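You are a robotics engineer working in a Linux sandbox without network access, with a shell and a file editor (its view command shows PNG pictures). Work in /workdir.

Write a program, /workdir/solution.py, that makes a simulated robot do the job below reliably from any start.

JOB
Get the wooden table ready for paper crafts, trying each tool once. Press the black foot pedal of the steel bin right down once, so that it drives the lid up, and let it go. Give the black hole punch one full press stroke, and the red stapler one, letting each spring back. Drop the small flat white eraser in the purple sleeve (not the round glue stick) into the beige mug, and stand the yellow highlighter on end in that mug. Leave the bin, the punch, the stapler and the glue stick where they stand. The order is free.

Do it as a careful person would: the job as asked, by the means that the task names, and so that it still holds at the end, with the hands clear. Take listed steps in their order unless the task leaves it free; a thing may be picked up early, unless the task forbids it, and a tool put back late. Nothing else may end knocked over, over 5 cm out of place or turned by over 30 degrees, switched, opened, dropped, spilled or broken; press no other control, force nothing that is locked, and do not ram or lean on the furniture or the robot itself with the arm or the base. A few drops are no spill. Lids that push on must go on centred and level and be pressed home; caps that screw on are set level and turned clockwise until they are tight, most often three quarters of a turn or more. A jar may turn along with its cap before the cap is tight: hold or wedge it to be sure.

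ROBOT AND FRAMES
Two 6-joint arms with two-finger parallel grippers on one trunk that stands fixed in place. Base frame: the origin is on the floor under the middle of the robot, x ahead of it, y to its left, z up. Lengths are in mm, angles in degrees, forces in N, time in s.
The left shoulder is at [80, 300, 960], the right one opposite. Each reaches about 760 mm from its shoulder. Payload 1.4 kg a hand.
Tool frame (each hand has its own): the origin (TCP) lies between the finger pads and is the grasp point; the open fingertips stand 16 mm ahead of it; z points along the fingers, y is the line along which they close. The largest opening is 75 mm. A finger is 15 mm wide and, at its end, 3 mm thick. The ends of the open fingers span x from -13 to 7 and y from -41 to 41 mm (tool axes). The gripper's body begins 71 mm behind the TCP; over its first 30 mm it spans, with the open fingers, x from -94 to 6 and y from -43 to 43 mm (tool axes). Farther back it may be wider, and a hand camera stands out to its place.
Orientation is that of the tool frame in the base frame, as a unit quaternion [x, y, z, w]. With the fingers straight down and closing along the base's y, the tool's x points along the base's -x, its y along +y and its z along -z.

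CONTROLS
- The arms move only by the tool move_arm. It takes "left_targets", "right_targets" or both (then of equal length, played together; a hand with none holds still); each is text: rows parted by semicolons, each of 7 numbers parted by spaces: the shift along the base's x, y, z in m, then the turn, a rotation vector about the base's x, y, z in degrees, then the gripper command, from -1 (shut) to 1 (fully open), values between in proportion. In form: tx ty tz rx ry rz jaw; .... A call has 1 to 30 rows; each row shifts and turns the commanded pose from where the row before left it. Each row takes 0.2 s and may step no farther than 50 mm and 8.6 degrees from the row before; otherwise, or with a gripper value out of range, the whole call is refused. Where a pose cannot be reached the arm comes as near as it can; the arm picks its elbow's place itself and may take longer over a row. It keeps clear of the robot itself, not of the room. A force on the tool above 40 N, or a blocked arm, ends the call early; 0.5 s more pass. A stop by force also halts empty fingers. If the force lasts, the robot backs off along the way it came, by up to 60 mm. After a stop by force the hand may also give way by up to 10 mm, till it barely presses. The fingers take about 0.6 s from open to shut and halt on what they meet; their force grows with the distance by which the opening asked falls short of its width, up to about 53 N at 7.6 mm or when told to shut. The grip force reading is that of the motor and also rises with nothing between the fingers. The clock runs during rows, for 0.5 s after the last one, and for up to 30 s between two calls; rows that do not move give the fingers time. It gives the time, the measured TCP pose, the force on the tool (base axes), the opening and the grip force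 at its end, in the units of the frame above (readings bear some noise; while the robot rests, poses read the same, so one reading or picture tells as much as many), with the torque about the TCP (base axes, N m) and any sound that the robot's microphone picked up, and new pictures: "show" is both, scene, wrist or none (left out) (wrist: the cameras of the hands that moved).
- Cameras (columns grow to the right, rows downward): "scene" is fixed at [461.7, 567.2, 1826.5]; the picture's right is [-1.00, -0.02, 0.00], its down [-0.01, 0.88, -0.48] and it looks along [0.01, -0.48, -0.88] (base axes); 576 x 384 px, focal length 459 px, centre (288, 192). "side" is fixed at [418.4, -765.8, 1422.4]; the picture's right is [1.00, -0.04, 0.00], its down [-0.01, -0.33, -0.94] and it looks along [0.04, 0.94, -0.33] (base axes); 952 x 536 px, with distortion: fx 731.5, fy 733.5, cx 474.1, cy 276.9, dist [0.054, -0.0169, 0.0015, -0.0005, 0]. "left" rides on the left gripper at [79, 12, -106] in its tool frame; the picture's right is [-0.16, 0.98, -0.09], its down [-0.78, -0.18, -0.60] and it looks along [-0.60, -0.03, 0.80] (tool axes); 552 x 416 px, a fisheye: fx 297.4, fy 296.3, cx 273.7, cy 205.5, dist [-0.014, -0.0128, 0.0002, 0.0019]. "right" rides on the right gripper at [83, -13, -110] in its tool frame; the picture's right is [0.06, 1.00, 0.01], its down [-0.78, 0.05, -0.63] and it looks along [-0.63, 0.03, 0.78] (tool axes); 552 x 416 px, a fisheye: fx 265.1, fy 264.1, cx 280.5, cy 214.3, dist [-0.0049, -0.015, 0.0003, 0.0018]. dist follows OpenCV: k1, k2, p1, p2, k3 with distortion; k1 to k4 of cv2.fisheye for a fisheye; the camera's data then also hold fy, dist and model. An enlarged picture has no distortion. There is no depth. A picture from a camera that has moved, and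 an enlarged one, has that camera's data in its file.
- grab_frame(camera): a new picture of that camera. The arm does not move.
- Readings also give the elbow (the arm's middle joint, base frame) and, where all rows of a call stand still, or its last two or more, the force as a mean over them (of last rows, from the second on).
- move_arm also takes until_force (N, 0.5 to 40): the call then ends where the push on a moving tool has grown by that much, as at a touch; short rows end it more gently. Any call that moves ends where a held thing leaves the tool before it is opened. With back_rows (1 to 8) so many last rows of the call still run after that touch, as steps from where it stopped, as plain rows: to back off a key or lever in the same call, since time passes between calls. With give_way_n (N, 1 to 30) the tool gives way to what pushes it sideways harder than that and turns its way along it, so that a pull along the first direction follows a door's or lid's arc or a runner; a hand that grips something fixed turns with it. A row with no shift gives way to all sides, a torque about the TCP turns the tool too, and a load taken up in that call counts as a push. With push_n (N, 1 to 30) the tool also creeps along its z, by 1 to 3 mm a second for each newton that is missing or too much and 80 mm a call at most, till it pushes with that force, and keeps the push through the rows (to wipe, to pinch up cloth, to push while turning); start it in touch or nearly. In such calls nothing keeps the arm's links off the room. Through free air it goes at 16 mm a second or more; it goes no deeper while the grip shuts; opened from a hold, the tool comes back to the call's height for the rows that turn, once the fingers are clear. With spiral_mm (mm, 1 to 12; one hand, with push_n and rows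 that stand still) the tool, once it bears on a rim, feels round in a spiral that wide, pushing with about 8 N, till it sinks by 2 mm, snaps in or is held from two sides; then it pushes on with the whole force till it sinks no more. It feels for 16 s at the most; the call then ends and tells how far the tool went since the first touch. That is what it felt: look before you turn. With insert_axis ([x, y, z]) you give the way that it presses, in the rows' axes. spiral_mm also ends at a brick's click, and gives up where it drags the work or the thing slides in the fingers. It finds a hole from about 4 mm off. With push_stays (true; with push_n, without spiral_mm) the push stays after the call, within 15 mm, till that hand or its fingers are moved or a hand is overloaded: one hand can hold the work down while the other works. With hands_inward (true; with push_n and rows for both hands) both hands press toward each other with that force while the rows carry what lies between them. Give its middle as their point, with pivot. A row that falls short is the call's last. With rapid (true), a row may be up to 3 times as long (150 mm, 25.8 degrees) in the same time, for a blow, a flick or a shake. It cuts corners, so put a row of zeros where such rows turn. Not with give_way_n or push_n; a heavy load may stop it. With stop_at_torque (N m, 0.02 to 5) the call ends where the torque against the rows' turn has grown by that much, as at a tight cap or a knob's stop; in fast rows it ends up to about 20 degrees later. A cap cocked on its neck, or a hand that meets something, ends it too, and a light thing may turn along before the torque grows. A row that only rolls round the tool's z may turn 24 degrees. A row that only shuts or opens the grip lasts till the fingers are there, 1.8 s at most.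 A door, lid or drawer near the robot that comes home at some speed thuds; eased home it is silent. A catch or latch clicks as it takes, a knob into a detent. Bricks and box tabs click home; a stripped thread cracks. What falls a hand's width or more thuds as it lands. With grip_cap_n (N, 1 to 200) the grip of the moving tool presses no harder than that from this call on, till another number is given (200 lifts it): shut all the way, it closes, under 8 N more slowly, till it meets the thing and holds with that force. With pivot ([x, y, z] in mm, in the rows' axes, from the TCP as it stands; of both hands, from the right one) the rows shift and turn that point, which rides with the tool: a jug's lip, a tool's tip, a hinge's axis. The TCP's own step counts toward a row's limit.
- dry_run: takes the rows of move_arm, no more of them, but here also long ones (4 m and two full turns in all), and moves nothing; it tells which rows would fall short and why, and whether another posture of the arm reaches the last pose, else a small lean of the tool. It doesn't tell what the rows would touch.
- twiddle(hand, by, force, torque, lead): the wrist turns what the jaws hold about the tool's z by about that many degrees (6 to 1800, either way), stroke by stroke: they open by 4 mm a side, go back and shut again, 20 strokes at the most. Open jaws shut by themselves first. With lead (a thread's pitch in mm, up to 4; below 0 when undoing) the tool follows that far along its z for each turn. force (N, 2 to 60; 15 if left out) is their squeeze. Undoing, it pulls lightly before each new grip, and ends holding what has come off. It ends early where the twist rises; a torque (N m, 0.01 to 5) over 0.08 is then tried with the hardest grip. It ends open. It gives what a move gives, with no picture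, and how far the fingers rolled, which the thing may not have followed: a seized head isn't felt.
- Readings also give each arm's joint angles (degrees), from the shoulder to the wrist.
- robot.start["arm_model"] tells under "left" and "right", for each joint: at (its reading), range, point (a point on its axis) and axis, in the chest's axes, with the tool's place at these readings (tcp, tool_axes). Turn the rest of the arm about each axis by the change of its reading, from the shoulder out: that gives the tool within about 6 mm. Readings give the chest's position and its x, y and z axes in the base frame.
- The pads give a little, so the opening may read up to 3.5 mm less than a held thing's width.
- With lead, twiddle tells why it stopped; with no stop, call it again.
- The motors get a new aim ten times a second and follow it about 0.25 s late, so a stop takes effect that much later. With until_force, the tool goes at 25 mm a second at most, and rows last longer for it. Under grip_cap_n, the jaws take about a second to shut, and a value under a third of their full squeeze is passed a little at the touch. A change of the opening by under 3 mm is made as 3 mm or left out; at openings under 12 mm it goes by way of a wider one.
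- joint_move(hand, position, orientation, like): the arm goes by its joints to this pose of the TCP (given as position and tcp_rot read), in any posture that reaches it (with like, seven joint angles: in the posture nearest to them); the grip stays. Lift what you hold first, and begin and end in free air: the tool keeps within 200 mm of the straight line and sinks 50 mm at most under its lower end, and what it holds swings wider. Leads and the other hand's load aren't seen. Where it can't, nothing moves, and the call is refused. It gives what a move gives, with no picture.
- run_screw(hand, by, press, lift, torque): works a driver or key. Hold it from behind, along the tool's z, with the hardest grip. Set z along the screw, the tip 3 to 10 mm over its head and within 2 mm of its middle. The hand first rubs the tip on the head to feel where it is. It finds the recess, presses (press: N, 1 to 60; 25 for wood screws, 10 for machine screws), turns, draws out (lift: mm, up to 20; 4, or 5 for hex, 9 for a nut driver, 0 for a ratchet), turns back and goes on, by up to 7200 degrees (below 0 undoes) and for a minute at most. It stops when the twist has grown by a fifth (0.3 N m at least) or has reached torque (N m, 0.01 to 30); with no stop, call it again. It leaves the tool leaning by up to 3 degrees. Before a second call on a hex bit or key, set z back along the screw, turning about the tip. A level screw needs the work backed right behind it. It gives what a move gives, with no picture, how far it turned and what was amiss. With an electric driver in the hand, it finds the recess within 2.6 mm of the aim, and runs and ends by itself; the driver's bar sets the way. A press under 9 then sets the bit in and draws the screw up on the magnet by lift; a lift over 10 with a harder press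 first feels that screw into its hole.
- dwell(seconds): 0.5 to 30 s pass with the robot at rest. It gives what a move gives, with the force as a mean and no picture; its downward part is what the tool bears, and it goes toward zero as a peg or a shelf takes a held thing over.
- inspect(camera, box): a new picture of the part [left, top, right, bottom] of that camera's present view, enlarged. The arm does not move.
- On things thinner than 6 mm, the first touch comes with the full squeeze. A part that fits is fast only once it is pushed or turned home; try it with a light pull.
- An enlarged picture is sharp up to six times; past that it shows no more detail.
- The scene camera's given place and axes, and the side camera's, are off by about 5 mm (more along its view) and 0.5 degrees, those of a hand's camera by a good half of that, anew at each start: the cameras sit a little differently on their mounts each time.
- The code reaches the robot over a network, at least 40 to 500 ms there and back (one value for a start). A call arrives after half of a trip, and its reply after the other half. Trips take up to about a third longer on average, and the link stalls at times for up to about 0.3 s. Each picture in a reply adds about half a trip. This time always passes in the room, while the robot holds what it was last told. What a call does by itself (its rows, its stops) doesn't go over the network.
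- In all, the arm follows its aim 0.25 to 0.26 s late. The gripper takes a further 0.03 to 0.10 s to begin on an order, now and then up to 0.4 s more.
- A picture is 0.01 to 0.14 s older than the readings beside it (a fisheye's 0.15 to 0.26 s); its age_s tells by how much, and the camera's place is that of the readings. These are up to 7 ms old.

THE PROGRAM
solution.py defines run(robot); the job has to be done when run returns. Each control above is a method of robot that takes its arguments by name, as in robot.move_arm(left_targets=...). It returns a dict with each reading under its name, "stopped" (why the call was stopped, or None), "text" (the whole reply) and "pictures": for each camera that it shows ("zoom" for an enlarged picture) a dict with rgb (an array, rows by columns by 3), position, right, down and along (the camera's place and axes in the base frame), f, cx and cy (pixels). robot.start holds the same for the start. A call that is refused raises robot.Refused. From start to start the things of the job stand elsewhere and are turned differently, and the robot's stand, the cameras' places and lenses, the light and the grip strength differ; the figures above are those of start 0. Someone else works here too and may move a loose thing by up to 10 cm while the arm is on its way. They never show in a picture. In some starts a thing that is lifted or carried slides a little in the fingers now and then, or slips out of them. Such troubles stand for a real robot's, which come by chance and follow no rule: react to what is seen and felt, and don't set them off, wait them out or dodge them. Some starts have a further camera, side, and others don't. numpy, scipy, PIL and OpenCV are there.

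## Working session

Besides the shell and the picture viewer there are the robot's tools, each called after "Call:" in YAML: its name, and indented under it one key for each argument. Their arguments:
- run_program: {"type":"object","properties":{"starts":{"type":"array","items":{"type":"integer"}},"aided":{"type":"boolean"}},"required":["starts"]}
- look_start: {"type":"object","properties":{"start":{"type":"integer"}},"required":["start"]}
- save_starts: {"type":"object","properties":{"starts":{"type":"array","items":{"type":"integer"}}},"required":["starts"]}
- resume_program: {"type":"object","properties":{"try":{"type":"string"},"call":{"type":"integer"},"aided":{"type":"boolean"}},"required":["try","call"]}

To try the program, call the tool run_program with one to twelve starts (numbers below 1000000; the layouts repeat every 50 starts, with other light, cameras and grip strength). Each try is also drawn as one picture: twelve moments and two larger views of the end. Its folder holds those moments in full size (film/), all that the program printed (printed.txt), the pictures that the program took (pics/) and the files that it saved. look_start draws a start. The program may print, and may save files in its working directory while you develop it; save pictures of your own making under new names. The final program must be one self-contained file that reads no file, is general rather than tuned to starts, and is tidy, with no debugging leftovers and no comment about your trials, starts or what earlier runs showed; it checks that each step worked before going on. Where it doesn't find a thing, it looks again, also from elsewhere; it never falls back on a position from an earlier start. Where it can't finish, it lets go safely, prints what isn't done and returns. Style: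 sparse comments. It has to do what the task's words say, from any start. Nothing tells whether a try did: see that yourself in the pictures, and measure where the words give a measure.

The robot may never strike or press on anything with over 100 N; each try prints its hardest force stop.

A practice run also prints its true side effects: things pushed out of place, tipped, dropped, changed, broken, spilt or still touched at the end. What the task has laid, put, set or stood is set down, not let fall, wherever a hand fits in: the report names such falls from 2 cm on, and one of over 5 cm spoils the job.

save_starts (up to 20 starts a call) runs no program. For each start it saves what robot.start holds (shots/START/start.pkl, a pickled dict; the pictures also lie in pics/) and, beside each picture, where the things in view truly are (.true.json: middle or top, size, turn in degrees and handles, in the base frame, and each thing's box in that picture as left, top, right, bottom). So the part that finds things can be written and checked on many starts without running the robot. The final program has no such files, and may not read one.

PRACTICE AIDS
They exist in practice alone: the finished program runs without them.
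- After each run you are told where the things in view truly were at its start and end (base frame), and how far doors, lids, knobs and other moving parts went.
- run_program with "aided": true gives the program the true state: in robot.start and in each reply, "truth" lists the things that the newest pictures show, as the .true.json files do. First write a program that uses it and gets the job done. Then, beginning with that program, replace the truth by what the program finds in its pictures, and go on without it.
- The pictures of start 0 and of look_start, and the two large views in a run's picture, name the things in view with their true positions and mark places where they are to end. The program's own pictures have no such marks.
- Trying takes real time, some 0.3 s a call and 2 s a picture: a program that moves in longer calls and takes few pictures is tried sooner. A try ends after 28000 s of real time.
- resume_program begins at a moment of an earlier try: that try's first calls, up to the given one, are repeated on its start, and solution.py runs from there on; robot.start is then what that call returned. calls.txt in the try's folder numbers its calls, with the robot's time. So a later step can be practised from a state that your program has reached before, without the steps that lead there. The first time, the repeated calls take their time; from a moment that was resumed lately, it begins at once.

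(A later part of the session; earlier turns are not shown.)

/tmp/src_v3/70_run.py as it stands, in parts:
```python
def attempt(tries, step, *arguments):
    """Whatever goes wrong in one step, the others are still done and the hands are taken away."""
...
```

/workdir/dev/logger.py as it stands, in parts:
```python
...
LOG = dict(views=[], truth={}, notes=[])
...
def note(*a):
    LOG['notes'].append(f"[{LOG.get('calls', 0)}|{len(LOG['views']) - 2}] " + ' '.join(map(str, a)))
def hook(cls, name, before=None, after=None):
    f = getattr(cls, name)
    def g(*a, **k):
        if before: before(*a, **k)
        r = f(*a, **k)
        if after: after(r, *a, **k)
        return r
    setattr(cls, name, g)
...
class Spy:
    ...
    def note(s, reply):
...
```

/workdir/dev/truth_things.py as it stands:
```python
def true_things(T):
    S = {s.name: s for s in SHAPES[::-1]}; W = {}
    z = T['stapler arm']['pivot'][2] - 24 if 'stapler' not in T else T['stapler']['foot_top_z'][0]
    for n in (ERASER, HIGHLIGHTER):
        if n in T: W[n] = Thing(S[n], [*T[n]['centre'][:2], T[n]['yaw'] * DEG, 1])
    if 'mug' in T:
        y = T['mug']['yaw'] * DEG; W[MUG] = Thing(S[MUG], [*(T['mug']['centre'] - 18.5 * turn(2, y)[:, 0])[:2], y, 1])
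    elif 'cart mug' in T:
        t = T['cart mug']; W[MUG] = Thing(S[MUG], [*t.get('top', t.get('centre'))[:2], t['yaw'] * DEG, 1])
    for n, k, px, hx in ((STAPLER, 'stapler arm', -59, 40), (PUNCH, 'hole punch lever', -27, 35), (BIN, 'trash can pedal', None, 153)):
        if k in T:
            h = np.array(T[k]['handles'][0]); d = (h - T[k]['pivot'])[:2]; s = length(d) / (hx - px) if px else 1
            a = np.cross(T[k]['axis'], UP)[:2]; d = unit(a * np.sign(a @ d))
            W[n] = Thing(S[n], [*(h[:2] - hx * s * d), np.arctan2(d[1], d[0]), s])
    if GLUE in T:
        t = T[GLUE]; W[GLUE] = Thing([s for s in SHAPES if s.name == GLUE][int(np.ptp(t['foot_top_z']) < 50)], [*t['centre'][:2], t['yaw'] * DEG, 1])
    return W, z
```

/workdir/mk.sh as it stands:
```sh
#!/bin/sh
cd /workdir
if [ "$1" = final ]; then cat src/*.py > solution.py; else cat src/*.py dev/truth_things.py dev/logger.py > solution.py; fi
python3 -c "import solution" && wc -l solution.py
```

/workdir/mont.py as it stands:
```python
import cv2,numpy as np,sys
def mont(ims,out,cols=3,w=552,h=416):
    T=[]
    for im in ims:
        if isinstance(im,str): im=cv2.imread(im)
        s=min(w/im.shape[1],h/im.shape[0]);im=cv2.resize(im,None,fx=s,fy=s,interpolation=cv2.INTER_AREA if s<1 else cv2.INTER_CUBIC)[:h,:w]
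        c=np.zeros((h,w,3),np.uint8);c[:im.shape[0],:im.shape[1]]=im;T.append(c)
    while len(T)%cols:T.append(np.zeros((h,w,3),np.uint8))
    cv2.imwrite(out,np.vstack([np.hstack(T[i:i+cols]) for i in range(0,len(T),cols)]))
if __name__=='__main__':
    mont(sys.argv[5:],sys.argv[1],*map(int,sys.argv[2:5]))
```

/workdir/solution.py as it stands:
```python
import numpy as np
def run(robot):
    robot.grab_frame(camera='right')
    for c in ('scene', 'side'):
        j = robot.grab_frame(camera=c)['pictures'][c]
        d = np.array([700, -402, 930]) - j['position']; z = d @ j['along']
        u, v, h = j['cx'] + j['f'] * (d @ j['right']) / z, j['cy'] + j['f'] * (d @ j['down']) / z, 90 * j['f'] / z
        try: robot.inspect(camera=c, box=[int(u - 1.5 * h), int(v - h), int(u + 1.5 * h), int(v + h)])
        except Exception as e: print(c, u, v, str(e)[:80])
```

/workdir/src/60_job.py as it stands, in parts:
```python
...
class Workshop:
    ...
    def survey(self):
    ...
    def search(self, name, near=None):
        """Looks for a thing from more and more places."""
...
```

Call:
resume_program:
  try: "051_start430"
  call: 37

```text
start 430: the program ran to its end; ended at 59 s after 5 calls; force stops 0; side effects: trash can pedal is still touched; picture: runs/053_start430/film.png
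truly, at the start (base frame, mm): trash can pedal middle [704.0, -402.0, 944.0], turned to -0.0 degrees (shut 0.0, open 6.0); hole punch lever middle [759.0, 15.0, 960.0], turned to -0.0 degrees (shut 0.0, open 16.0); stapler arm middle [609.0, -68.0, 949.0], turned to -0.0 degrees (shut 0.0, open 9.0); eraser middle [545.0, 50.0, 911.0], turned 116.0 degrees; cart mug top [716.0, 183.0, 910.0], turned 54.0 degrees; highlighter middle [529.0, 308.0, 914.0], turned -29.0 degrees; stapler middle [610.0, -67.0, 922.0], turned -127.0 degrees; mug middle [726.0, 198.0, 955.0], turned 54.0 degrees; trash can middle [813.0, -299.0, 1078.0], turned -47.0 degrees
truly, at the end (base frame, mm): trash can pedal middle [705.0, -401.0, 916.0], turned to 6.5 degrees (shut 0.0, open 6.0); hole punch lever middle [759.0, 15.0, 960.0], turned to -0.0 degrees (shut 0.0, open 16.0); stapler arm middle [609.0, -68.0, 949.0], turned to -0.0 degrees (shut 0.0, open 9.0); eraser middle [545.0, 50.0, 911.0], turned 116.0 degrees; highlighter middle [529.0, 308.0, 914.0], turned -29.0 degrees; trash can middle [813.0, -299.0, 1078.0], turned -47.0 degrees; stapler middle [610.0, -67.0, 922.0], turned -127.0 degrees
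truly, parts that move: trash can pedal turns from 0 (shut) to 6 (open) degrees: -0 at the start, -0 to 6.5 on the way, 6.5 at the end; hole punch lever turns from 0 (shut) to 16 (open) degrees: -0 at the start, -0 to -0 on the way, -0 at the end; stapler arm turns from 0 (shut) to 9 (open) degrees: -0 at the start, -0 to -0 on the way, -0 at the end
```

```bash
cd /workdir && ls runs/052_start430/pics runs/053_start430/pics | grep png | tr '\n' ' '; python3 mont.py view/ped.png 3 600 420 $(ls runs/052_start430/pics/*_right.png | tail -1) runs/052_start430/pics/*zoom.png $(ls runs/053_start430/pics/*_right.png | tail -1) runs/053_start430/pics/*zoom.png
```

```text
046_right.png 047_scene.png 048_zoom.png 049_side.png 050_zoom.png 048_right.png 049_scene.png 050_zoom.png 051_side.png 052_zoom.png 
```

View /workdir/view/ped.png

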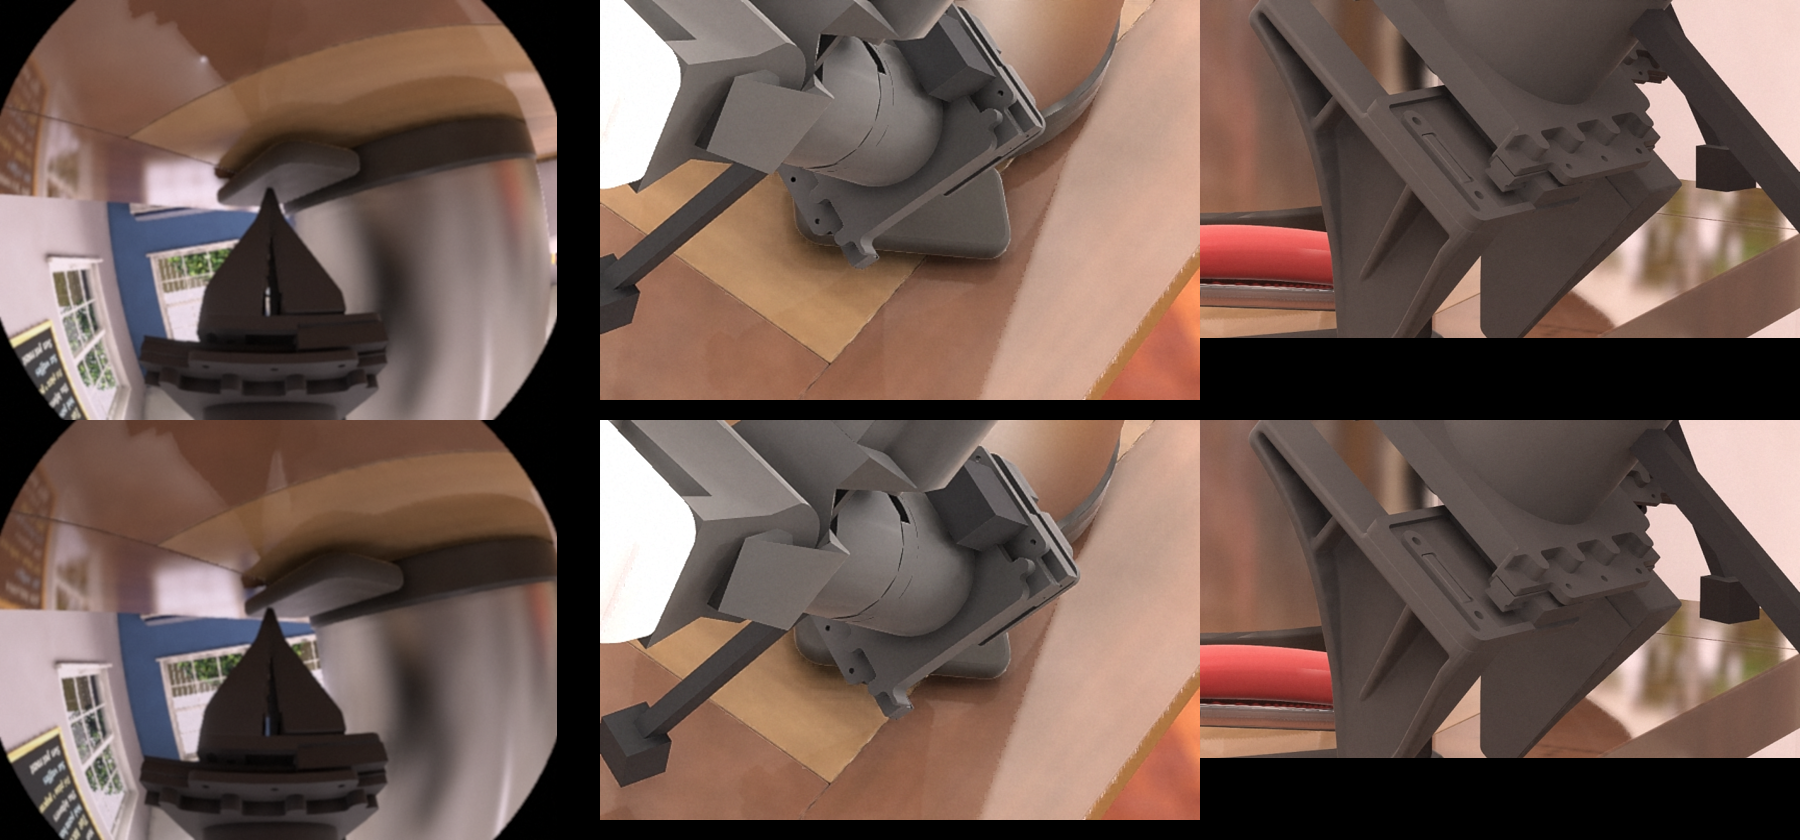

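```bash
cd /workdir && cat > dev/pressonly.py <<'E'

def _run(robot):
    shop = Workshop(robot)
    shop.survey()
    for name in ONLY: attempt(3, shop.press, name)
def _joints(r, a, *x, **k):
    if LOG.get('plan'): note('        q', a.q / DEG, 'aim-q', (a.aim - a.q) / DEG, 'T', LOG['last'].get(a.side + '_wrist_torque'), LOG['last'].get(a.side + '_joint angles'))
hook(Arm, 'follow', None, _joints)
E
./mk.sh; cat dev/pressonly.py >> solution.py; echo "ONLY = [BIN]" >> solution.py
```

```text
1616 solution.py
```

Call:
run_program:
  starts: [430]
  aided: true

```text
start 430: the program ran to its end; ended at 67 s after 39 calls; force stops 0; side effects: none; picture: runs/054_start430/film.png
truly, at the start (base frame, mm): trash can pedal middle [704.0, -402.0, 944.0], turned to -0.0 degrees (shut 0.0, open 6.0); hole punch lever middle [759.0, 15.0, 960.0], turned to -0.0 degrees (shut 0.0, open 16.0); stapler arm middle [609.0, -68.0, 949.0], turned to -0.0 degrees (shut 0.0, open 9.0); eraser middle [545.0, 50.0, 911.0], turned 116.0 degrees; cart mug top [716.0, 183.0, 910.0], turned 54.0 degrees; highlighter middle [529.0, 308.0, 914.0], turned -29.0 degrees; stapler middle [610.0, -67.0, 922.0], turned -127.0 degrees; mug middle [726.0, 198.0, 955.0], turned 54.0 degrees; trash can middle [813.0, -299.0, 1078.0], turned -47.0 degrees
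truly, at the end (base frame, mm): trash can pedal middle [704.0, -402.0, 944.0], turned to -0.0 degrees (shut 0.0, open 6.0); hole punch lever middle [759.0, 15.0, 960.0], turned to -0.0 degrees (shut 0.0, open 16.0); stapler arm middle [609.0, -68.0, 949.0], turned to -0.0 degrees (shut 0.0, open 9.0); eraser middle [545.0, 50.0, 911.0], turned 116.0 degrees; highlighter middle [529.0, 308.0, 914.0], turned -29.0 degrees; trash can middle [813.0, -299.0, 1078.0], turned -47.0 degrees; trash can lid middle [812.0, -300.0, 1268.0], turned to -0.0 degrees (shut 0.0, open 94.0); stapler middle [610.0, -67.0, 922.0], turned -127.0 degrees
truly, parts that move: trash can pedal turns from 0 (shut) to 6 (open) degrees: -0 at the start, -0 to 6.5 on the way, -0 at the end; hole punch lever turns from 0 (shut) to 16 (open) degrees: -0 at the start, -0 to -0 on the way, -0 at the end; stapler arm turns from 0 (shut) to 9 (open) degrees: -0 at the start, -0 to -0 on the way, -0 at the end; trash can lid turns from 0 (shut) to 94 (open) degrees: -0 at the start, -0 to 12.2 on the way, -0 at the end
```

```bash
cd /workdir && sed -n '10,$p' runs/054_start430/notes.txt | cut -c1-190
```

```text
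[23|8] plan bin right cost 72 tilt 50 bank 11 None True  [-10.7  54.2  42.   33.8   1.3  13.9]
[24|8]    at [-0.4 -3.5 17.6] rot 0 lag 0 aimz -4 open 0.0 [-16.5, 3.7, -4.1] -0.0 -0.0 F=[] 
[24|8]         q [-10.4  55.2  35.7  39.4   1.1  13.9] aim-q [-0.3  0.1  0.9 -1.4  0.2  0. ] T [-0.03, -0.01, -0.01] [-10.5, 55.2, 0.0, 35.7, 38.8, 88.6, 13.7]
[25|8]    at [-1.2  1.6 12.8] rot 0 lag 0 aimz -8 open 0.0 [-4.4, 2.1, -0.7] -0.0 -0.0 F=[] 
[25|8]         q [-10.6  55.8  36.3  37.7   1.2  13.9] aim-q [-0.3 -0.   1.9 -1.6  0.3 -0.2] T [-0.01, 0.1, -0.05] [-10.7, 55.5, 0.0, 36.6, 36.8, 88.5, 13.7]
[26|8]    at [-0.9  1.   3.3] rot 0 lag 0 aimz 1 open 0.0 [7.0, -0.2, 3.4] 0.0 -0.0 F=[] 
[26|8]         q [-10.6  55.5  38.7  36.1   1.3  13.9] aim-q [-0.3 -0.8  1.4 -0.8  0.2 -0.1] T [0.01, 0.05, -0.04] [-10.8, 55.4, 0.0, 38.7, 35.4, 88.5, 13.7]
[28|9]    at [-2.   3.3  3.2] rot 1 lag 1 aimz -5 open 0.0 [14.8, -2.3, 5.1] 0.0 -0.0 F=[] 
[28|9]         q [-10.6  54.   42.5  32.2   1.1  13.9] aim-q [-0.3 -0.3  0.9  0.7  0.4 -0.1] T [-0.01, 0.08, -0.04] [-10.8, 53.9, 0.0, 42.4, 31.6, 88.5, 13.7]
[29|9]    at [-1.1 -1.9  1.2] rot 0 lag 6 aimz -32 open 0.0 [2.0, -0.6, 4.3] 0.0 -0.0 F=[3.5] 
[29|9]         q [-10.5  53.7  42.8  33.4   1.3  13.9] aim-q [-0.2  1.4  0.8  4.1 -0.2 -0.1] T [0.04, -0.08, 0.03] [-10.6, 53.6, 0.0, 42.7, 32.8, 88.5, 13.8]
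[30|9]    at [ 2.3 -1.6  0.2] rot 0 lag 10 aimz -54 open 0.0 [-3.1, 0.2, 4.5] 0.0 -0.0 F=[6.] 
[30|9]         q [-10.7  53.6  42.9  33.9   1.2  13.9] aim-q [-0.2  2.7  1.8  5.5 -0.3 -0.4] T [0.0, -0.07, 0.05] [-10.8, 53.6, 0.0, 42.7, 33.4, 88.6, 13.7]
[31|9]    at [ 0.6 -1.8 -0.9] rot 0 lag 14 aimz -75 open 0.0 [-0.4, 0.5, 7.8] 0.0 -0.0 F=[8.5] 
[31|9]         q [-10.5  53.7  43.   33.6   1.1  13.9] aim-q [-0.1  3.7  2.7  7.8 -0.2 -0.4] T [0.0, -0.09, -0.01] [-10.7, 53.6, 0.0, 42.9, 33.0, 88.6, 13.7]
[32|9]    at [ 1.6 -2.2 -2.8] rot 0 lag 19 aimz -94 open 0.0 [6.4, -0.3, 12.4] 0.0 -0.0 F=[11.] 
[32|9]         q [-10.6  52.8  45.2  32.    1.2  14. ] aim-q [-0.1  5.   2.9 11.2 -0.6 -0.7] T [0.0, -0.01, 0.03] [-10.7, 52.8, 0.0, 45.0, 31.5, 88.5, 13.8]
[33|9]    at [ 3.3 -3.  -4.2] rot 0 lag 23 aimz -113 open 0.0 [-2.7, 0.7, 12.9] 0.0 0.1 F=[13.5] 
[33|9]         q [-10.7  52.5  46.   31.8   1.3  13.9] aim-q [-0.   6.   4.1 13.  -0.8 -0.7] T [-0.01, -0.18, -0.03] [-10.8, 52.3, 0.0, 46.3, 30.9, 88.5, 13.8]
[34|9]    at [ 3.7 -6.6 -9.9] rot 1 lag 27 aimz -126 open 0.0 [3.4, -1.0, 16.7] 1.2 12.2 F=[16.] 
[34|9]         q [-10.5  51.9  48.   31.    1.2  14. ] aim-q [-0.   7.5  3.5 15.6 -0.6 -0.8] T [-0.01, -0.1, 0.0] [-10.7, 51.9, 0.0, 47.7, 30.5, 88.5, 13.8]
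[35|9] ODD heard: click
[35|9]    at [ 11.8  -8.2 -34.1] rot 4 lag 27 aimz -122 open 0.0 [-5.3, 0.8, 14.2] 6.5 12.2 F=[18.5] 
[35|9]         q [-10.8  53.2  49.2  31.6   0.3  13.5] aim-q [-0.1  7.4  4.1 15.5 -0.3 -0.6] T [-0.1, -0.12, -0.01] [-10.9, 53.0, 0.0, 49.5, 30.6, 89.4, 13.4]
[36|9]    at [  8.8  -4.7 -38.7] rot 2 lag 32 aimz -154 open 0.0 [-3.8, -0.7, 20.9] 6.5 12.2 F=[21.] 
[36|9]         q [-10.8  52.1  53.6  26.    0.4  13.5] aim-q [ 0.5  9.6  5.7 16.4  0.6 -0.4] T [-0.02, -0.09, 0.04] [-10.9, 52.0, 0.0, 53.7, 25.2, 89.4, 13.5]
[37|9]    at [ 13.   -4.4 -41.8] rot 2 lag 35 aimz -160 open 0.0 [-4.5, -1.1, 21.4] 6.5 12.2 F=[21.7 25.8] 
[37|9]         q [-11.   51.   56.5  23.8   0.1  13.5] aim-q [ 0.9  9.9  6.2 19.1  1.  -0.3] T [-0.02, -0.22, -0.03] [-11.1, 50.9, 0.0, 56.5, 23.1, 89.7, 13.3]
[37|9] depths bin  [-1.8 -2.8 -3.6 -3.7 -4.2  0.1 24.4 25.7 27.6]
[38|9]    at [ 12.8  -4.3 -41.3] rot 2 lag 35 aimz -160 open 0.0 [-4.4, -1.4, 20.5] 6.5 12.2 F=[] 
[39|9] ODD heard: thud
[39|9]    at [ 17.4 -16.   48.7] rot 1 lag 1 aimz 4 open 0.0 [3.2, -1.3, 0.9] -0.0 -0.0 F=[] 
[39|9]         q [-11.   47.8  42.4  39.9   1.   13.7] aim-q [ 0.2 -1.1  1.2 -0.1  0.4  0.2] T [-0.07, -0.13, -0.01] [-11.1, 47.9, 0.0, 42.0, 39.5, 88.7, 13.5]
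```

```bash
cd /workdir && cat > dev/trav.py <<'E'
import glob,re,sys,numpy as np
np.set_printoptions(precision=1,suppress=True,linewidth=200)
D={};
for f in sorted(glob.glob('runs/0*/notes.txt')):
    if int(f[5:8])<int(sys.argv[1]): continue
    cur=None
    for l in open(f):
        m=re.search(r'plan (bin|hole punch|stapler) ',l)
        if m: cur=m[1];at=[]
        m=re.search(r'at \[(.*?)\] rot (\d+) lag (\d+) aimz \S+ open (\S+) \[.*?\] (\S+) .*F=\[(.*)\]',l)
        if m and cur and m[6] and m[5]!='None': at.append((float(m[5]),float(m[6].split()[-1])))
        m=re.search(r'depths .*\[(.*)\]',l)
        if m and cur:
            t=np.array(m[1].split(),float);n=min(len(t),len(at))
            if n: D.setdefault(cur,[]).append((f[5:-10],t[:n],np.array(at[:n])))
            cur=None
for n,s,full in (('bin',27,6.4),('hole punch',17,15.9),('stapler',15,8.9)):
    if n not in D: continue
    print(n,len(D[n]))
    for k in (.8,.9,1.0,1.1):
        a=[at[t>=k*s][0,0] for f,t,at in D[n] if (t>=k*s).any()];print(' ',k,len(a),np.sort(a)[:14])
    print('  force at full',np.percentile([at[at[:,0]>=full][0,1] for f,t,at in D[n] if (at[:,0]>=full).any()],[0,25,50,75,90,100]),'last',np.percentile([at[-1,1] for f,t,at in D[n]],[0,25,50,75,100]),'never',[(f,at[-1]) for f,t,at in D[n] if not (at[:,0]>=full).any()])
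E
python3 dev/trav.py 24
```

```text
bin 102
  0.8 102 [5.2 5.3 5.6 5.6 5.6 5.8 5.8 5.9 6.  6.  6.  6.  6.  6.1]
  0.9 98 [5.8 6.  6.  6.  6.3 6.5 6.5 6.5 6.5 6.5 6.5 6.5 6.5 6.5]
  1.0 85 [6.  6.3 6.5 6.5 6.5 6.5 6.5 6.5 6.5 6.5 6.5 6.5 6.5 6.5]
  1.1 44 [6.5 6.5 6.5 6.5 6.5 6.5 6.5 6.5 6.5 6.5 6.5 6.5 6.5 6.5]
  force at full [18.5 21.  21.  23.5 23.5 27.6] last [21.  28.2 28.5 28.5 29. ] never []
hole punch 103
  0.8 74 [14.  14.1 14.6 15.  15.  15.2 15.5 15.6 15.6 15.6 15.7 15.7 15.8 15.8]
  0.9 41 [14.6 15.6 15.7 15.8 15.9 16.  16.  16.  16.  16.  16.  16.  16.  16. ]
  1.0 19 [15.8 16.  16.  16.  16.  16.  16.  16.  16.  16.  16.  16.  16.  16. ]
  1.1 4 [16. 16. 16. 16.]
  force at full [13.5 13.5 16.  16.  18.5 23.6] last [16.  18.5 21.  23.8 29. ] never [('028_start230', array([15.5, 21.7]))]
stapler 103
  0.8 100 [5.7 6.8 7.1 7.4 7.4 7.4 7.6 7.7 7.8 7.9 7.9 7.9 8.  8.1]
  0.9 87 [7.8 7.9 7.9 7.9 8.1 8.5 8.5 8.6 8.6 8.7 8.8 8.8 8.9 9. ]
  1.0 55 [7.8 7.9 9.  9.  9.  9.  9.  9.  9.  9.  9.  9.  9.  9. ]
  1.1 29 [8.8 9.  9.  9.  9.  9.  9.  9.  9.  9.  9.  9.  9.  9. ]
  force at full [18.5 18.5 21.  21.  21.  21. ] last [13.5 23.5 23.5 28.4 29. ] never [('043_start430', array([ 5.4, 13.5]))]
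```

```bash
cd /workdir && wc -l src/*.py && cat src/55_plans.py
```

```text
   75 src/10_head.py
   86 src/20_shapes.py
  219 src/30_arm.py
  153 src/40_view.py
  353 src/50_scene.py
  241 src/55_plans.py
  358 src/60_job.py
   24 src/70_run.py
 1509 total
# Choosing how the hands go about each step.

Lever = namedtuple('Lever', 'spots z stroke drift slope leeway')
LEVERS = {BIN: Lever([(155, 0), (155, -24), (155, 24)], 44, 27, 2, 0, (12, 14)),
          PUNCH: Lever([(33, 0), (33, -18), (33, 18), (33, -34), (33, 34)], 67, 17, 8, .14, (11, 11)),
          STAPLER: Lever([(33, 0)], 60, 15, 4, 0, (11, 8))}
PRESS_FORCE = 26
GRASP_PLAY = 28
RELEASE_OPENING = {ERASER: 31, HIGHLIGHTER: 33}
END_GRIP = {ERASER: 0, HIGHLIGHTER: 46}
BANKS = {ERASER: range(-15, 16, 5), HIGHLIGHTER: range(-30, 31, 5)}
SKEWS = {GRASP_PLAY: (-20, -10, 0, 10, 20), GRASP_PLAY + 24: (-58, -50, -40, -30, 30, 40, 50, 58)}


class Plan(namedtuple('Plan', 'cost arm thing offsets turns hold opening direct', defaults=[None] * 5 + [0, True])):
    """Tool poses about a thing, from where the hand waits to where it acts."""

    def goal(self, table):
        return self.thing.point(table) + self.offsets[-1]

    def way(self, table):
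        places = self.thing.point(table) + self.offsets
        if self.arm.slack(self.arm.joints(places, self.turns)).min() < -6:
            raise Trouble(f'the way is out of reach of the {self.arm.side} arm')
        return self.arm.nearest_joints(places, self.turns)


class Hold(namedtuple('Hold', 'name middle angle')):
    """Where a thing lies between the fingers: its middle in the tool frame, and its axis from x toward z."""

    @property
    def axis(self):
        return turn(1, -self.angle)[:, 0]

    def changed(self, swing, slide):
        return Hold(self.name, turn(1, -swing) @ (self.middle + slide * self.axis), self.angle + swing)

    def balls(self):
        size = SIZES[self.name]
        centres = self.middle + np.linspace(-.5, .5, 8)[:, None] * (size.length - size.width) * self.axis
        return np.c_[centres, np.full(8, size.width / 2 + 1)]


def tilt(R):
    return np.arccos(np.clip(-R[..., 2, 2], -1, 1)) / DEG


def cheapest(plans):
    return min(plans, key=lambda plan: plan.cost, default=Plan(np.inf))


def pinches(name, insets, leans, banks, skews):
    """Ways to pinch a lying thing with the fingertips on the table, in its frame: poses, holds and their costs."""
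    size = SIZES[name]
    flip, wanted, lean, bank, skew = grid((0, 180), insets, leans, banks, skews).T
    # Fingers that close askew on a thing's end squeeze it out, so they take it nearer to its middle.
    inset = wanted * (1 - abs(skew) / 85)
    R = turn(2, (flip + skew) * DEG) @ turn(0, bank * DEG) @ turn(1, -lean * DEG) @ turn(0, np.pi)
    tips = grid((-5, 3), (-size.width / 2 - 3, size.width / 2 + 3), TIP[2:])
    depth = (size.height / 2 + (R[:, 2] @ tips.T).min(1)) / R[:, 2, 2]
    p = size.height / 2 * UP - inset[:, None] * turn(2, flip * DEG)[:, :, 0] - depth[:, None] * R[:, :, 2]
    offsets = p + np.multiply.outer([60, 22, 0], unit(UP - R[:, :, 2]))
    middles = depth[:, None] * UP + inset[:, None] * turn(1, -lean * DEG)[:, :, 0]
    holds = [Hold(name, middle, angle) for middle, angle in zip(middles, lean * DEG)]
    span = (size.width + FINGER_WIDTH * abs(np.sin(skew * DEG))) / np.cos(skew * DEG)
    escape = np.maximum(span * abs(np.sin(bank * DEG)) - size.height / 2, 0)
    cost = bank ** 2 / 12 + skew ** 2 / 16 + lean ** 2 / 150 + 25 * escape ** 2 + (wanted - inset) ** 2 / 10
    return offsets, R, holds, cost


class Planner:
    def __init__(self, scene):
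        self.scene = scene
        self.in_mug = []

    def obstacles(self, arm, but=None):
        blocks = TRUNK + self.scene.blocks(but)
        blocks += [Block(other.root[0] + 80, other.root[1], 0, 230, 70, 50, 2000)
                   for other in self.scene.arms if other is not arm]
        if BIN not in self.scene.things:
            blocks.append(Block(*arm.root[:2], 0, 5000, 5000, 5000, 2000, 5000 - 410))
        return blocks

    def press(self, name, setback=0):
        scene, thing, lever = self.scene, self.scene.things[name], LEVERS[name]
        origin, axes = thing.frame(scene.table)
        handle, *rest = thing.blocks(scene.table)
        plans = []
        for arm, (x, y) in itertools.product(scene.arms, lever.spots):
            spot = axes @ [x - setback, y, lever.z - 2 * lever.slope * setback]
            R = arm.orientations(origin + spot)
            R = R[tilt(R) < 82]
            p = spot + 2 * UP - R @ (TIP - [0, 0, 3]) + 5 * np.clip(5 * R[:, 2:, 0], -1, 1) * R[:, :, 0]
            pressed = p + lever.drift * axes[:, 0] - (lever.stroke + 6) * UP
            offsets = np.array([p + 30 * UP - 35 * R[:, :, 2], p + 14 * UP, p, pressed])
            ways = arm.joints(origin + offsets, R)
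            strained = arm.strained(ways[-1], -PRESS_FORCE * UP)
            blocks = self.obstacles(arm, name) + [block for block in rest if block.top > handle.top]
            cost = arm.awkwardness(ways, blocks, 0, touched=[scene.table_block()])
            cost += arm.awkwardness(ways[2:3], [], 0, touched=[handle._replace(top=scene.table + spot[2] - 5)]) / 2
            lag = angle_between(arm.pose(strained)[1], R) / DEG
            cost += tilt(R) / 2 + 3 * np.maximum(tilt(R) - 70, 0) + lag + np.maximum(lag - 48, 0) + y ** 2 / 120
            cost[arm.slack(strained) < 1] = np.inf
            i = cost.argmin()
            astride = abs(R[i, :, 1] @ axes[:, 1]) > .7 and abs(R[i, 2, 1]) < .12
            plans.append(Plan(cost[i], arm, thing, offsets[:3, i], R[i], opening=12 * astride))
        return cheapest(plans)

    def pinch_costs(self, arm, name, places, offsets, R, play):
        """How awkward each pinch is for the thing lying at each place."""
        yaws = turn(2, places[:, 2])
        origins = np.c_[places[:, :2], np.full(len(places), self.scene.table)]
        ways = arm.joints(origins[:, None] + np.einsum('pij,snj->spni', yaws, offsets), yaws[:, None] @ R)
        cost = arm.awkwardness(ways.reshape(len(offsets), -1, 6), self.obstacles(arm, name), SIZES[name].width + play,
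                               touched=[self.scene.table_block()])
        return cost.reshape(len(places), len(R))

    def shoves(self, name, p, R, holds):
        """How far each pinch pushes other things, as the closing fingers swing the thing into line."""
        centres = p[:, None] + np.array([hold.balls()[:, :3] for hold in holds]) @ R.swapaxes(1, 2)
        gaps = [block.gap(centres) for block in TRUNK + self.scene.blocks(but=name)]
        return np.maximum(SIZES[name].width / 2 + 4 - np.min(gaps, (0, 2)), 0)

    def grasps(self, name, insets):
        """The best grasp for each arm and lean, the cheapest first."""
        thing = self.scene.things[name]
        yaw = turn(2, thing.place[2])

        def grasp(arm, lean, play):
            offsets, R, holds, cost = pinches(name, insets, [lean], BANKS[name], SKEWS[play])
            cost += self.pinch_costs(arm, name, thing.place[None], offsets, R, play)[0]
            cost += self.shoves(name, thing.point(self.scene.table) + offsets[-1] @ yaw.T, yaw @ R, holds) ** 2 / 2
            i = cost.argmin()
            return Plan(cost[i], arm, thing, offsets[:, i] @ yaw.T, yaw @ R[i], holds[i], SIZES[name].width + play)

        plans = [cheapest(grasp(arm, lean, play) for play in SKEWS)
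                 for arm, lean in itertools.product(self.scene.arms, range(-50, 51, 10))]
        return sorted((plan for plan in plans if np.isfinite(plan.cost)), key=lambda plan: plan.cost)

    def pick(self, name, detour):
        """A grasp to take the thing to the mug or, if that is worth the detour, to lay it more handily first."""
        plans = [plan._replace(cost=plan.cost + self.deliver(plan.arm, plan.hold).cost)
                 for plan in self.grasps(name, [END_GRIP[name]])]
        if cheapest(plans).cost > detour + 30:
            plans += [plan._replace(cost=plan.cost / 2 + self.lay(plan.arm, plan.hold).cost + detour, direct=False)
                      for plan in self.grasps(name, np.array([0, -1, 1]) * SIZES[name].length / 4)[:4]]
        return cheapest(plans)

    def lay(self, arm, hold):
        """Lays the held thing down among the other things, where it can be taken up well for the mug."""
        name, scene = hold.name, self.scene
        hull = ConvexHull(np.vstack(scene.on_table)[:, :2])
        places = grid(*(np.arange(low, high, 25) for low, high in zip(hull.min_bound, hull.max_bound)),
                      np.arange(0, 180, 20) * DEG)
        along = np.multiply.outer(np.linspace(-.5, .5, 5) * SIZES[name].length, turn(2, places[:, 2])[:, :, 0])
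        points = np.c_[places[:, :2], np.full(len(places), scene.table)] + along
        inside = (points[1:4, :, :2] @ hull.equations[:, :2].T + hull.equations[:, 2]).max((0, 2)) < 5
        free = np.min([block.footprint().gap(points) for block in scene.blocks(but=name)], (0, 1)) > 35
        places = places[inside & free & (length(places[:, :2] - arm.root[:2]) < 620)]
        if not len(places):
            return Plan(np.inf)
        afterwards = np.full(len(places), 500.)
        for other, lean in itertools.product(scene.arms, (-20, 0, 10, 20, 30)):
            offsets, R, holds, cost = pinches(name, [END_GRIP[name]], [lean], (-14, -7, 0, 7, 14), [0])
            cost += self.deliver(other, holds[2]).cost
            if np.isfinite(cost).any():
                cost = cost + self.pinch_costs(other, name, places, offsets, R, GRASP_PLAY)
                afterwards = np.minimum(afterwards, cost.min(1))
        inset = hold.middle[0] / np.cos(hold.angle)
        offsets, R, _, cost = pinches(name, [inset], [hold.angle / DEG], BANKS[name], [0])
        now = scene.things[name].place if name in scene.things else arm.pose(arm.q)[0]
        cost = cost / 4 + self.pinch_costs(arm, name, places, offsets, R, GRASP_PLAY) / 2
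        cost += (afterwards + length(places[:, :2] - now[:2]) / 15)[:, None]
        place, i = np.unravel_index(cost.argmin(), cost.shape)
        yaw = turn(2, places[place, 2])
        return Plan(cost[place, i], arm, Thing(None, [*places[place], 1]), offsets[:, i] @ yaw.T, yaw @ R[i], hold)

    def deliver(self, arm, hold):
        if MUG not in self.scene.things:
            return Plan(np.inf)
        return self.drop(arm, hold) if hold.name == ERASER else self.stand(arm, hold)

    def drop(self, arm, hold):
        """Holds the eraser low in the mug and to one side, so that the middle stays free."""
        R = arm.orientations(self.scene.things[MUG].point(self.scene.table))
        steepness = abs(R[:, 2] @ hold.axis)
        waiting = (MUG_RIM + 40 + 25 * steepness)[:, None] * UP
        sideways = np.multiply.outer([0, .4, 1], R[:, :, 1] * [1, 1, 0])
        plans = []
        for depth, aside in [(14, 12), (14, -12), (4, 12), (4, -12), (0, 0), (-12, 0), (-24, 0)]:
            heights = np.array(np.broadcast_arrays(waiting, (MUG_RIM - depth + 6) * UP, (MUG_RIM - depth) * UP))
            offsets = heights + aside * sideways - R @ hold.middle
            cost = 40 - depth - 3.5 * abs(aside) + tilt(R) / 4 + 25 * steepness ** 8 + 60 * R[:, 2, 1] ** 2
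            plans.append(self.into_mug(arm, hold, offsets, np.array([R] * 3), cost, hold.balls()))
        return cheapest(plans)

    def footings(self, ups):
        """For each lean of the highlighter, two places for its foot from which it can't topple far, and their costs."""
        feet, lean = disc_grid(29, 4) @ np.eye(2, 3), np.arccos(ups[:, 2:])
        falls = (ups * [1, 1, 0])[:, None] + 3.5 * DEG * CIRCLE[::3]
        rocks_back = length(falls)[..., None] < 8 * DEG
        ahead = unit(np.where(rocks_back, -falls, falls)) @ feet.T
        resting = np.arctan((np.sqrt(ahead ** 2 + 36 ** 2 - length(feet) ** 2) - ahead) / (MUG_RIM - MUG_FLOOR)) / DEG
        toppling = np.clip(length(falls) / DEG / 4 - .75, .1, 1)
        cost = (toppling[..., None] * resting ** 2).mean(1) / 25 + (lean / DEG) ** 2 / 40 + length(feet) ** 2 / 120
        for block in self.in_mug:
            cost += np.clip(18 - block.gap(feet), 0, 14) ** 2 / 4
        at_rim = length(feet[:, :2] + (MUG_RIM * ups[:, :2] / ups[:, 2:])[:, None])
        costs = np.stack([cost + np.maximum(at_rim - limit, 0) ** 2 / 8 for limit in (20, 29)], 1)
        heights = MUG_FLOOR + SIZES[HIGHLIGHTER].width / 2 * np.sin(lean)
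        return feet[costs.argmin(-1)] + heights[..., None] * UP, costs.min(-1)

    def stand(self, arm, hold):
        """Holds the highlighter upright in the mug with its end on the floor; far out, the hand tips on its way."""
        mug = self.scene.things[MUG].point(self.scene.table)
        end = hold.middle + SIZES[HIGHLIGHTER].length / 2 * hold.axis
        leans = Rotation.from_rotvec(np.r_[disc_grid(3, 2), disc_grid(33, 5.5)] @ np.eye(2, 3) * DEG).as_matrix()
        feet, costs = self.footings(leans[:, :, 2])
        R = leans[:, None] @ turn(2, np.arange(0, 360, 15) * DEG) @ turn(1, hold.angle + np.pi / 2)
        lean, choice, yaw = np.nonzero(arm.slack(arm.joints(mug + feet[:, :, None] - R[:, None] @ end, R[:, None])) > 0)
        foot, cost, R = feet[lean, choice], costs[lean, choice], R[lean, yaw]
        heights = np.array([1, .7, .4, .12, 0])[:, None, None]
        plans = []
        for tipping in (0, 15):
            turns = Rotation.from_rotvec(np.outer(heights * tipping * DEG, unit(np.cross(mug - arm.root, UP))))
            turns = turns.as_matrix()[:, None] @ R
            offsets = (1 - heights ** 2 / 2) * foot + heights * (MUG_RIM + 24) * UP - turns @ end
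            plans.append(self.into_mug(arm, hold, offsets, turns, cost + tipping / 2, NOTHING))
        return cheapest(plans)

    def into_mug(self, arm, hold, offsets, turns, cost, load):
        if not len(cost):
            return Plan(np.inf)
        mug = self.scene.things[MUG]
        ways = arm.joints(mug.point(self.scene.table) + offsets[[0, -1]], turns[[0, -1]])
        blocks = self.obstacles(arm, hold.name) + [self.scene.table_block()]
        cost = cost + arm.awkwardness(ways, blocks, RELEASE_OPENING[hold.name], load)
        i = cost.argmin()
        return Plan(cost[i], arm, mug, offsets[:, i], turns[:, i], hold)
```

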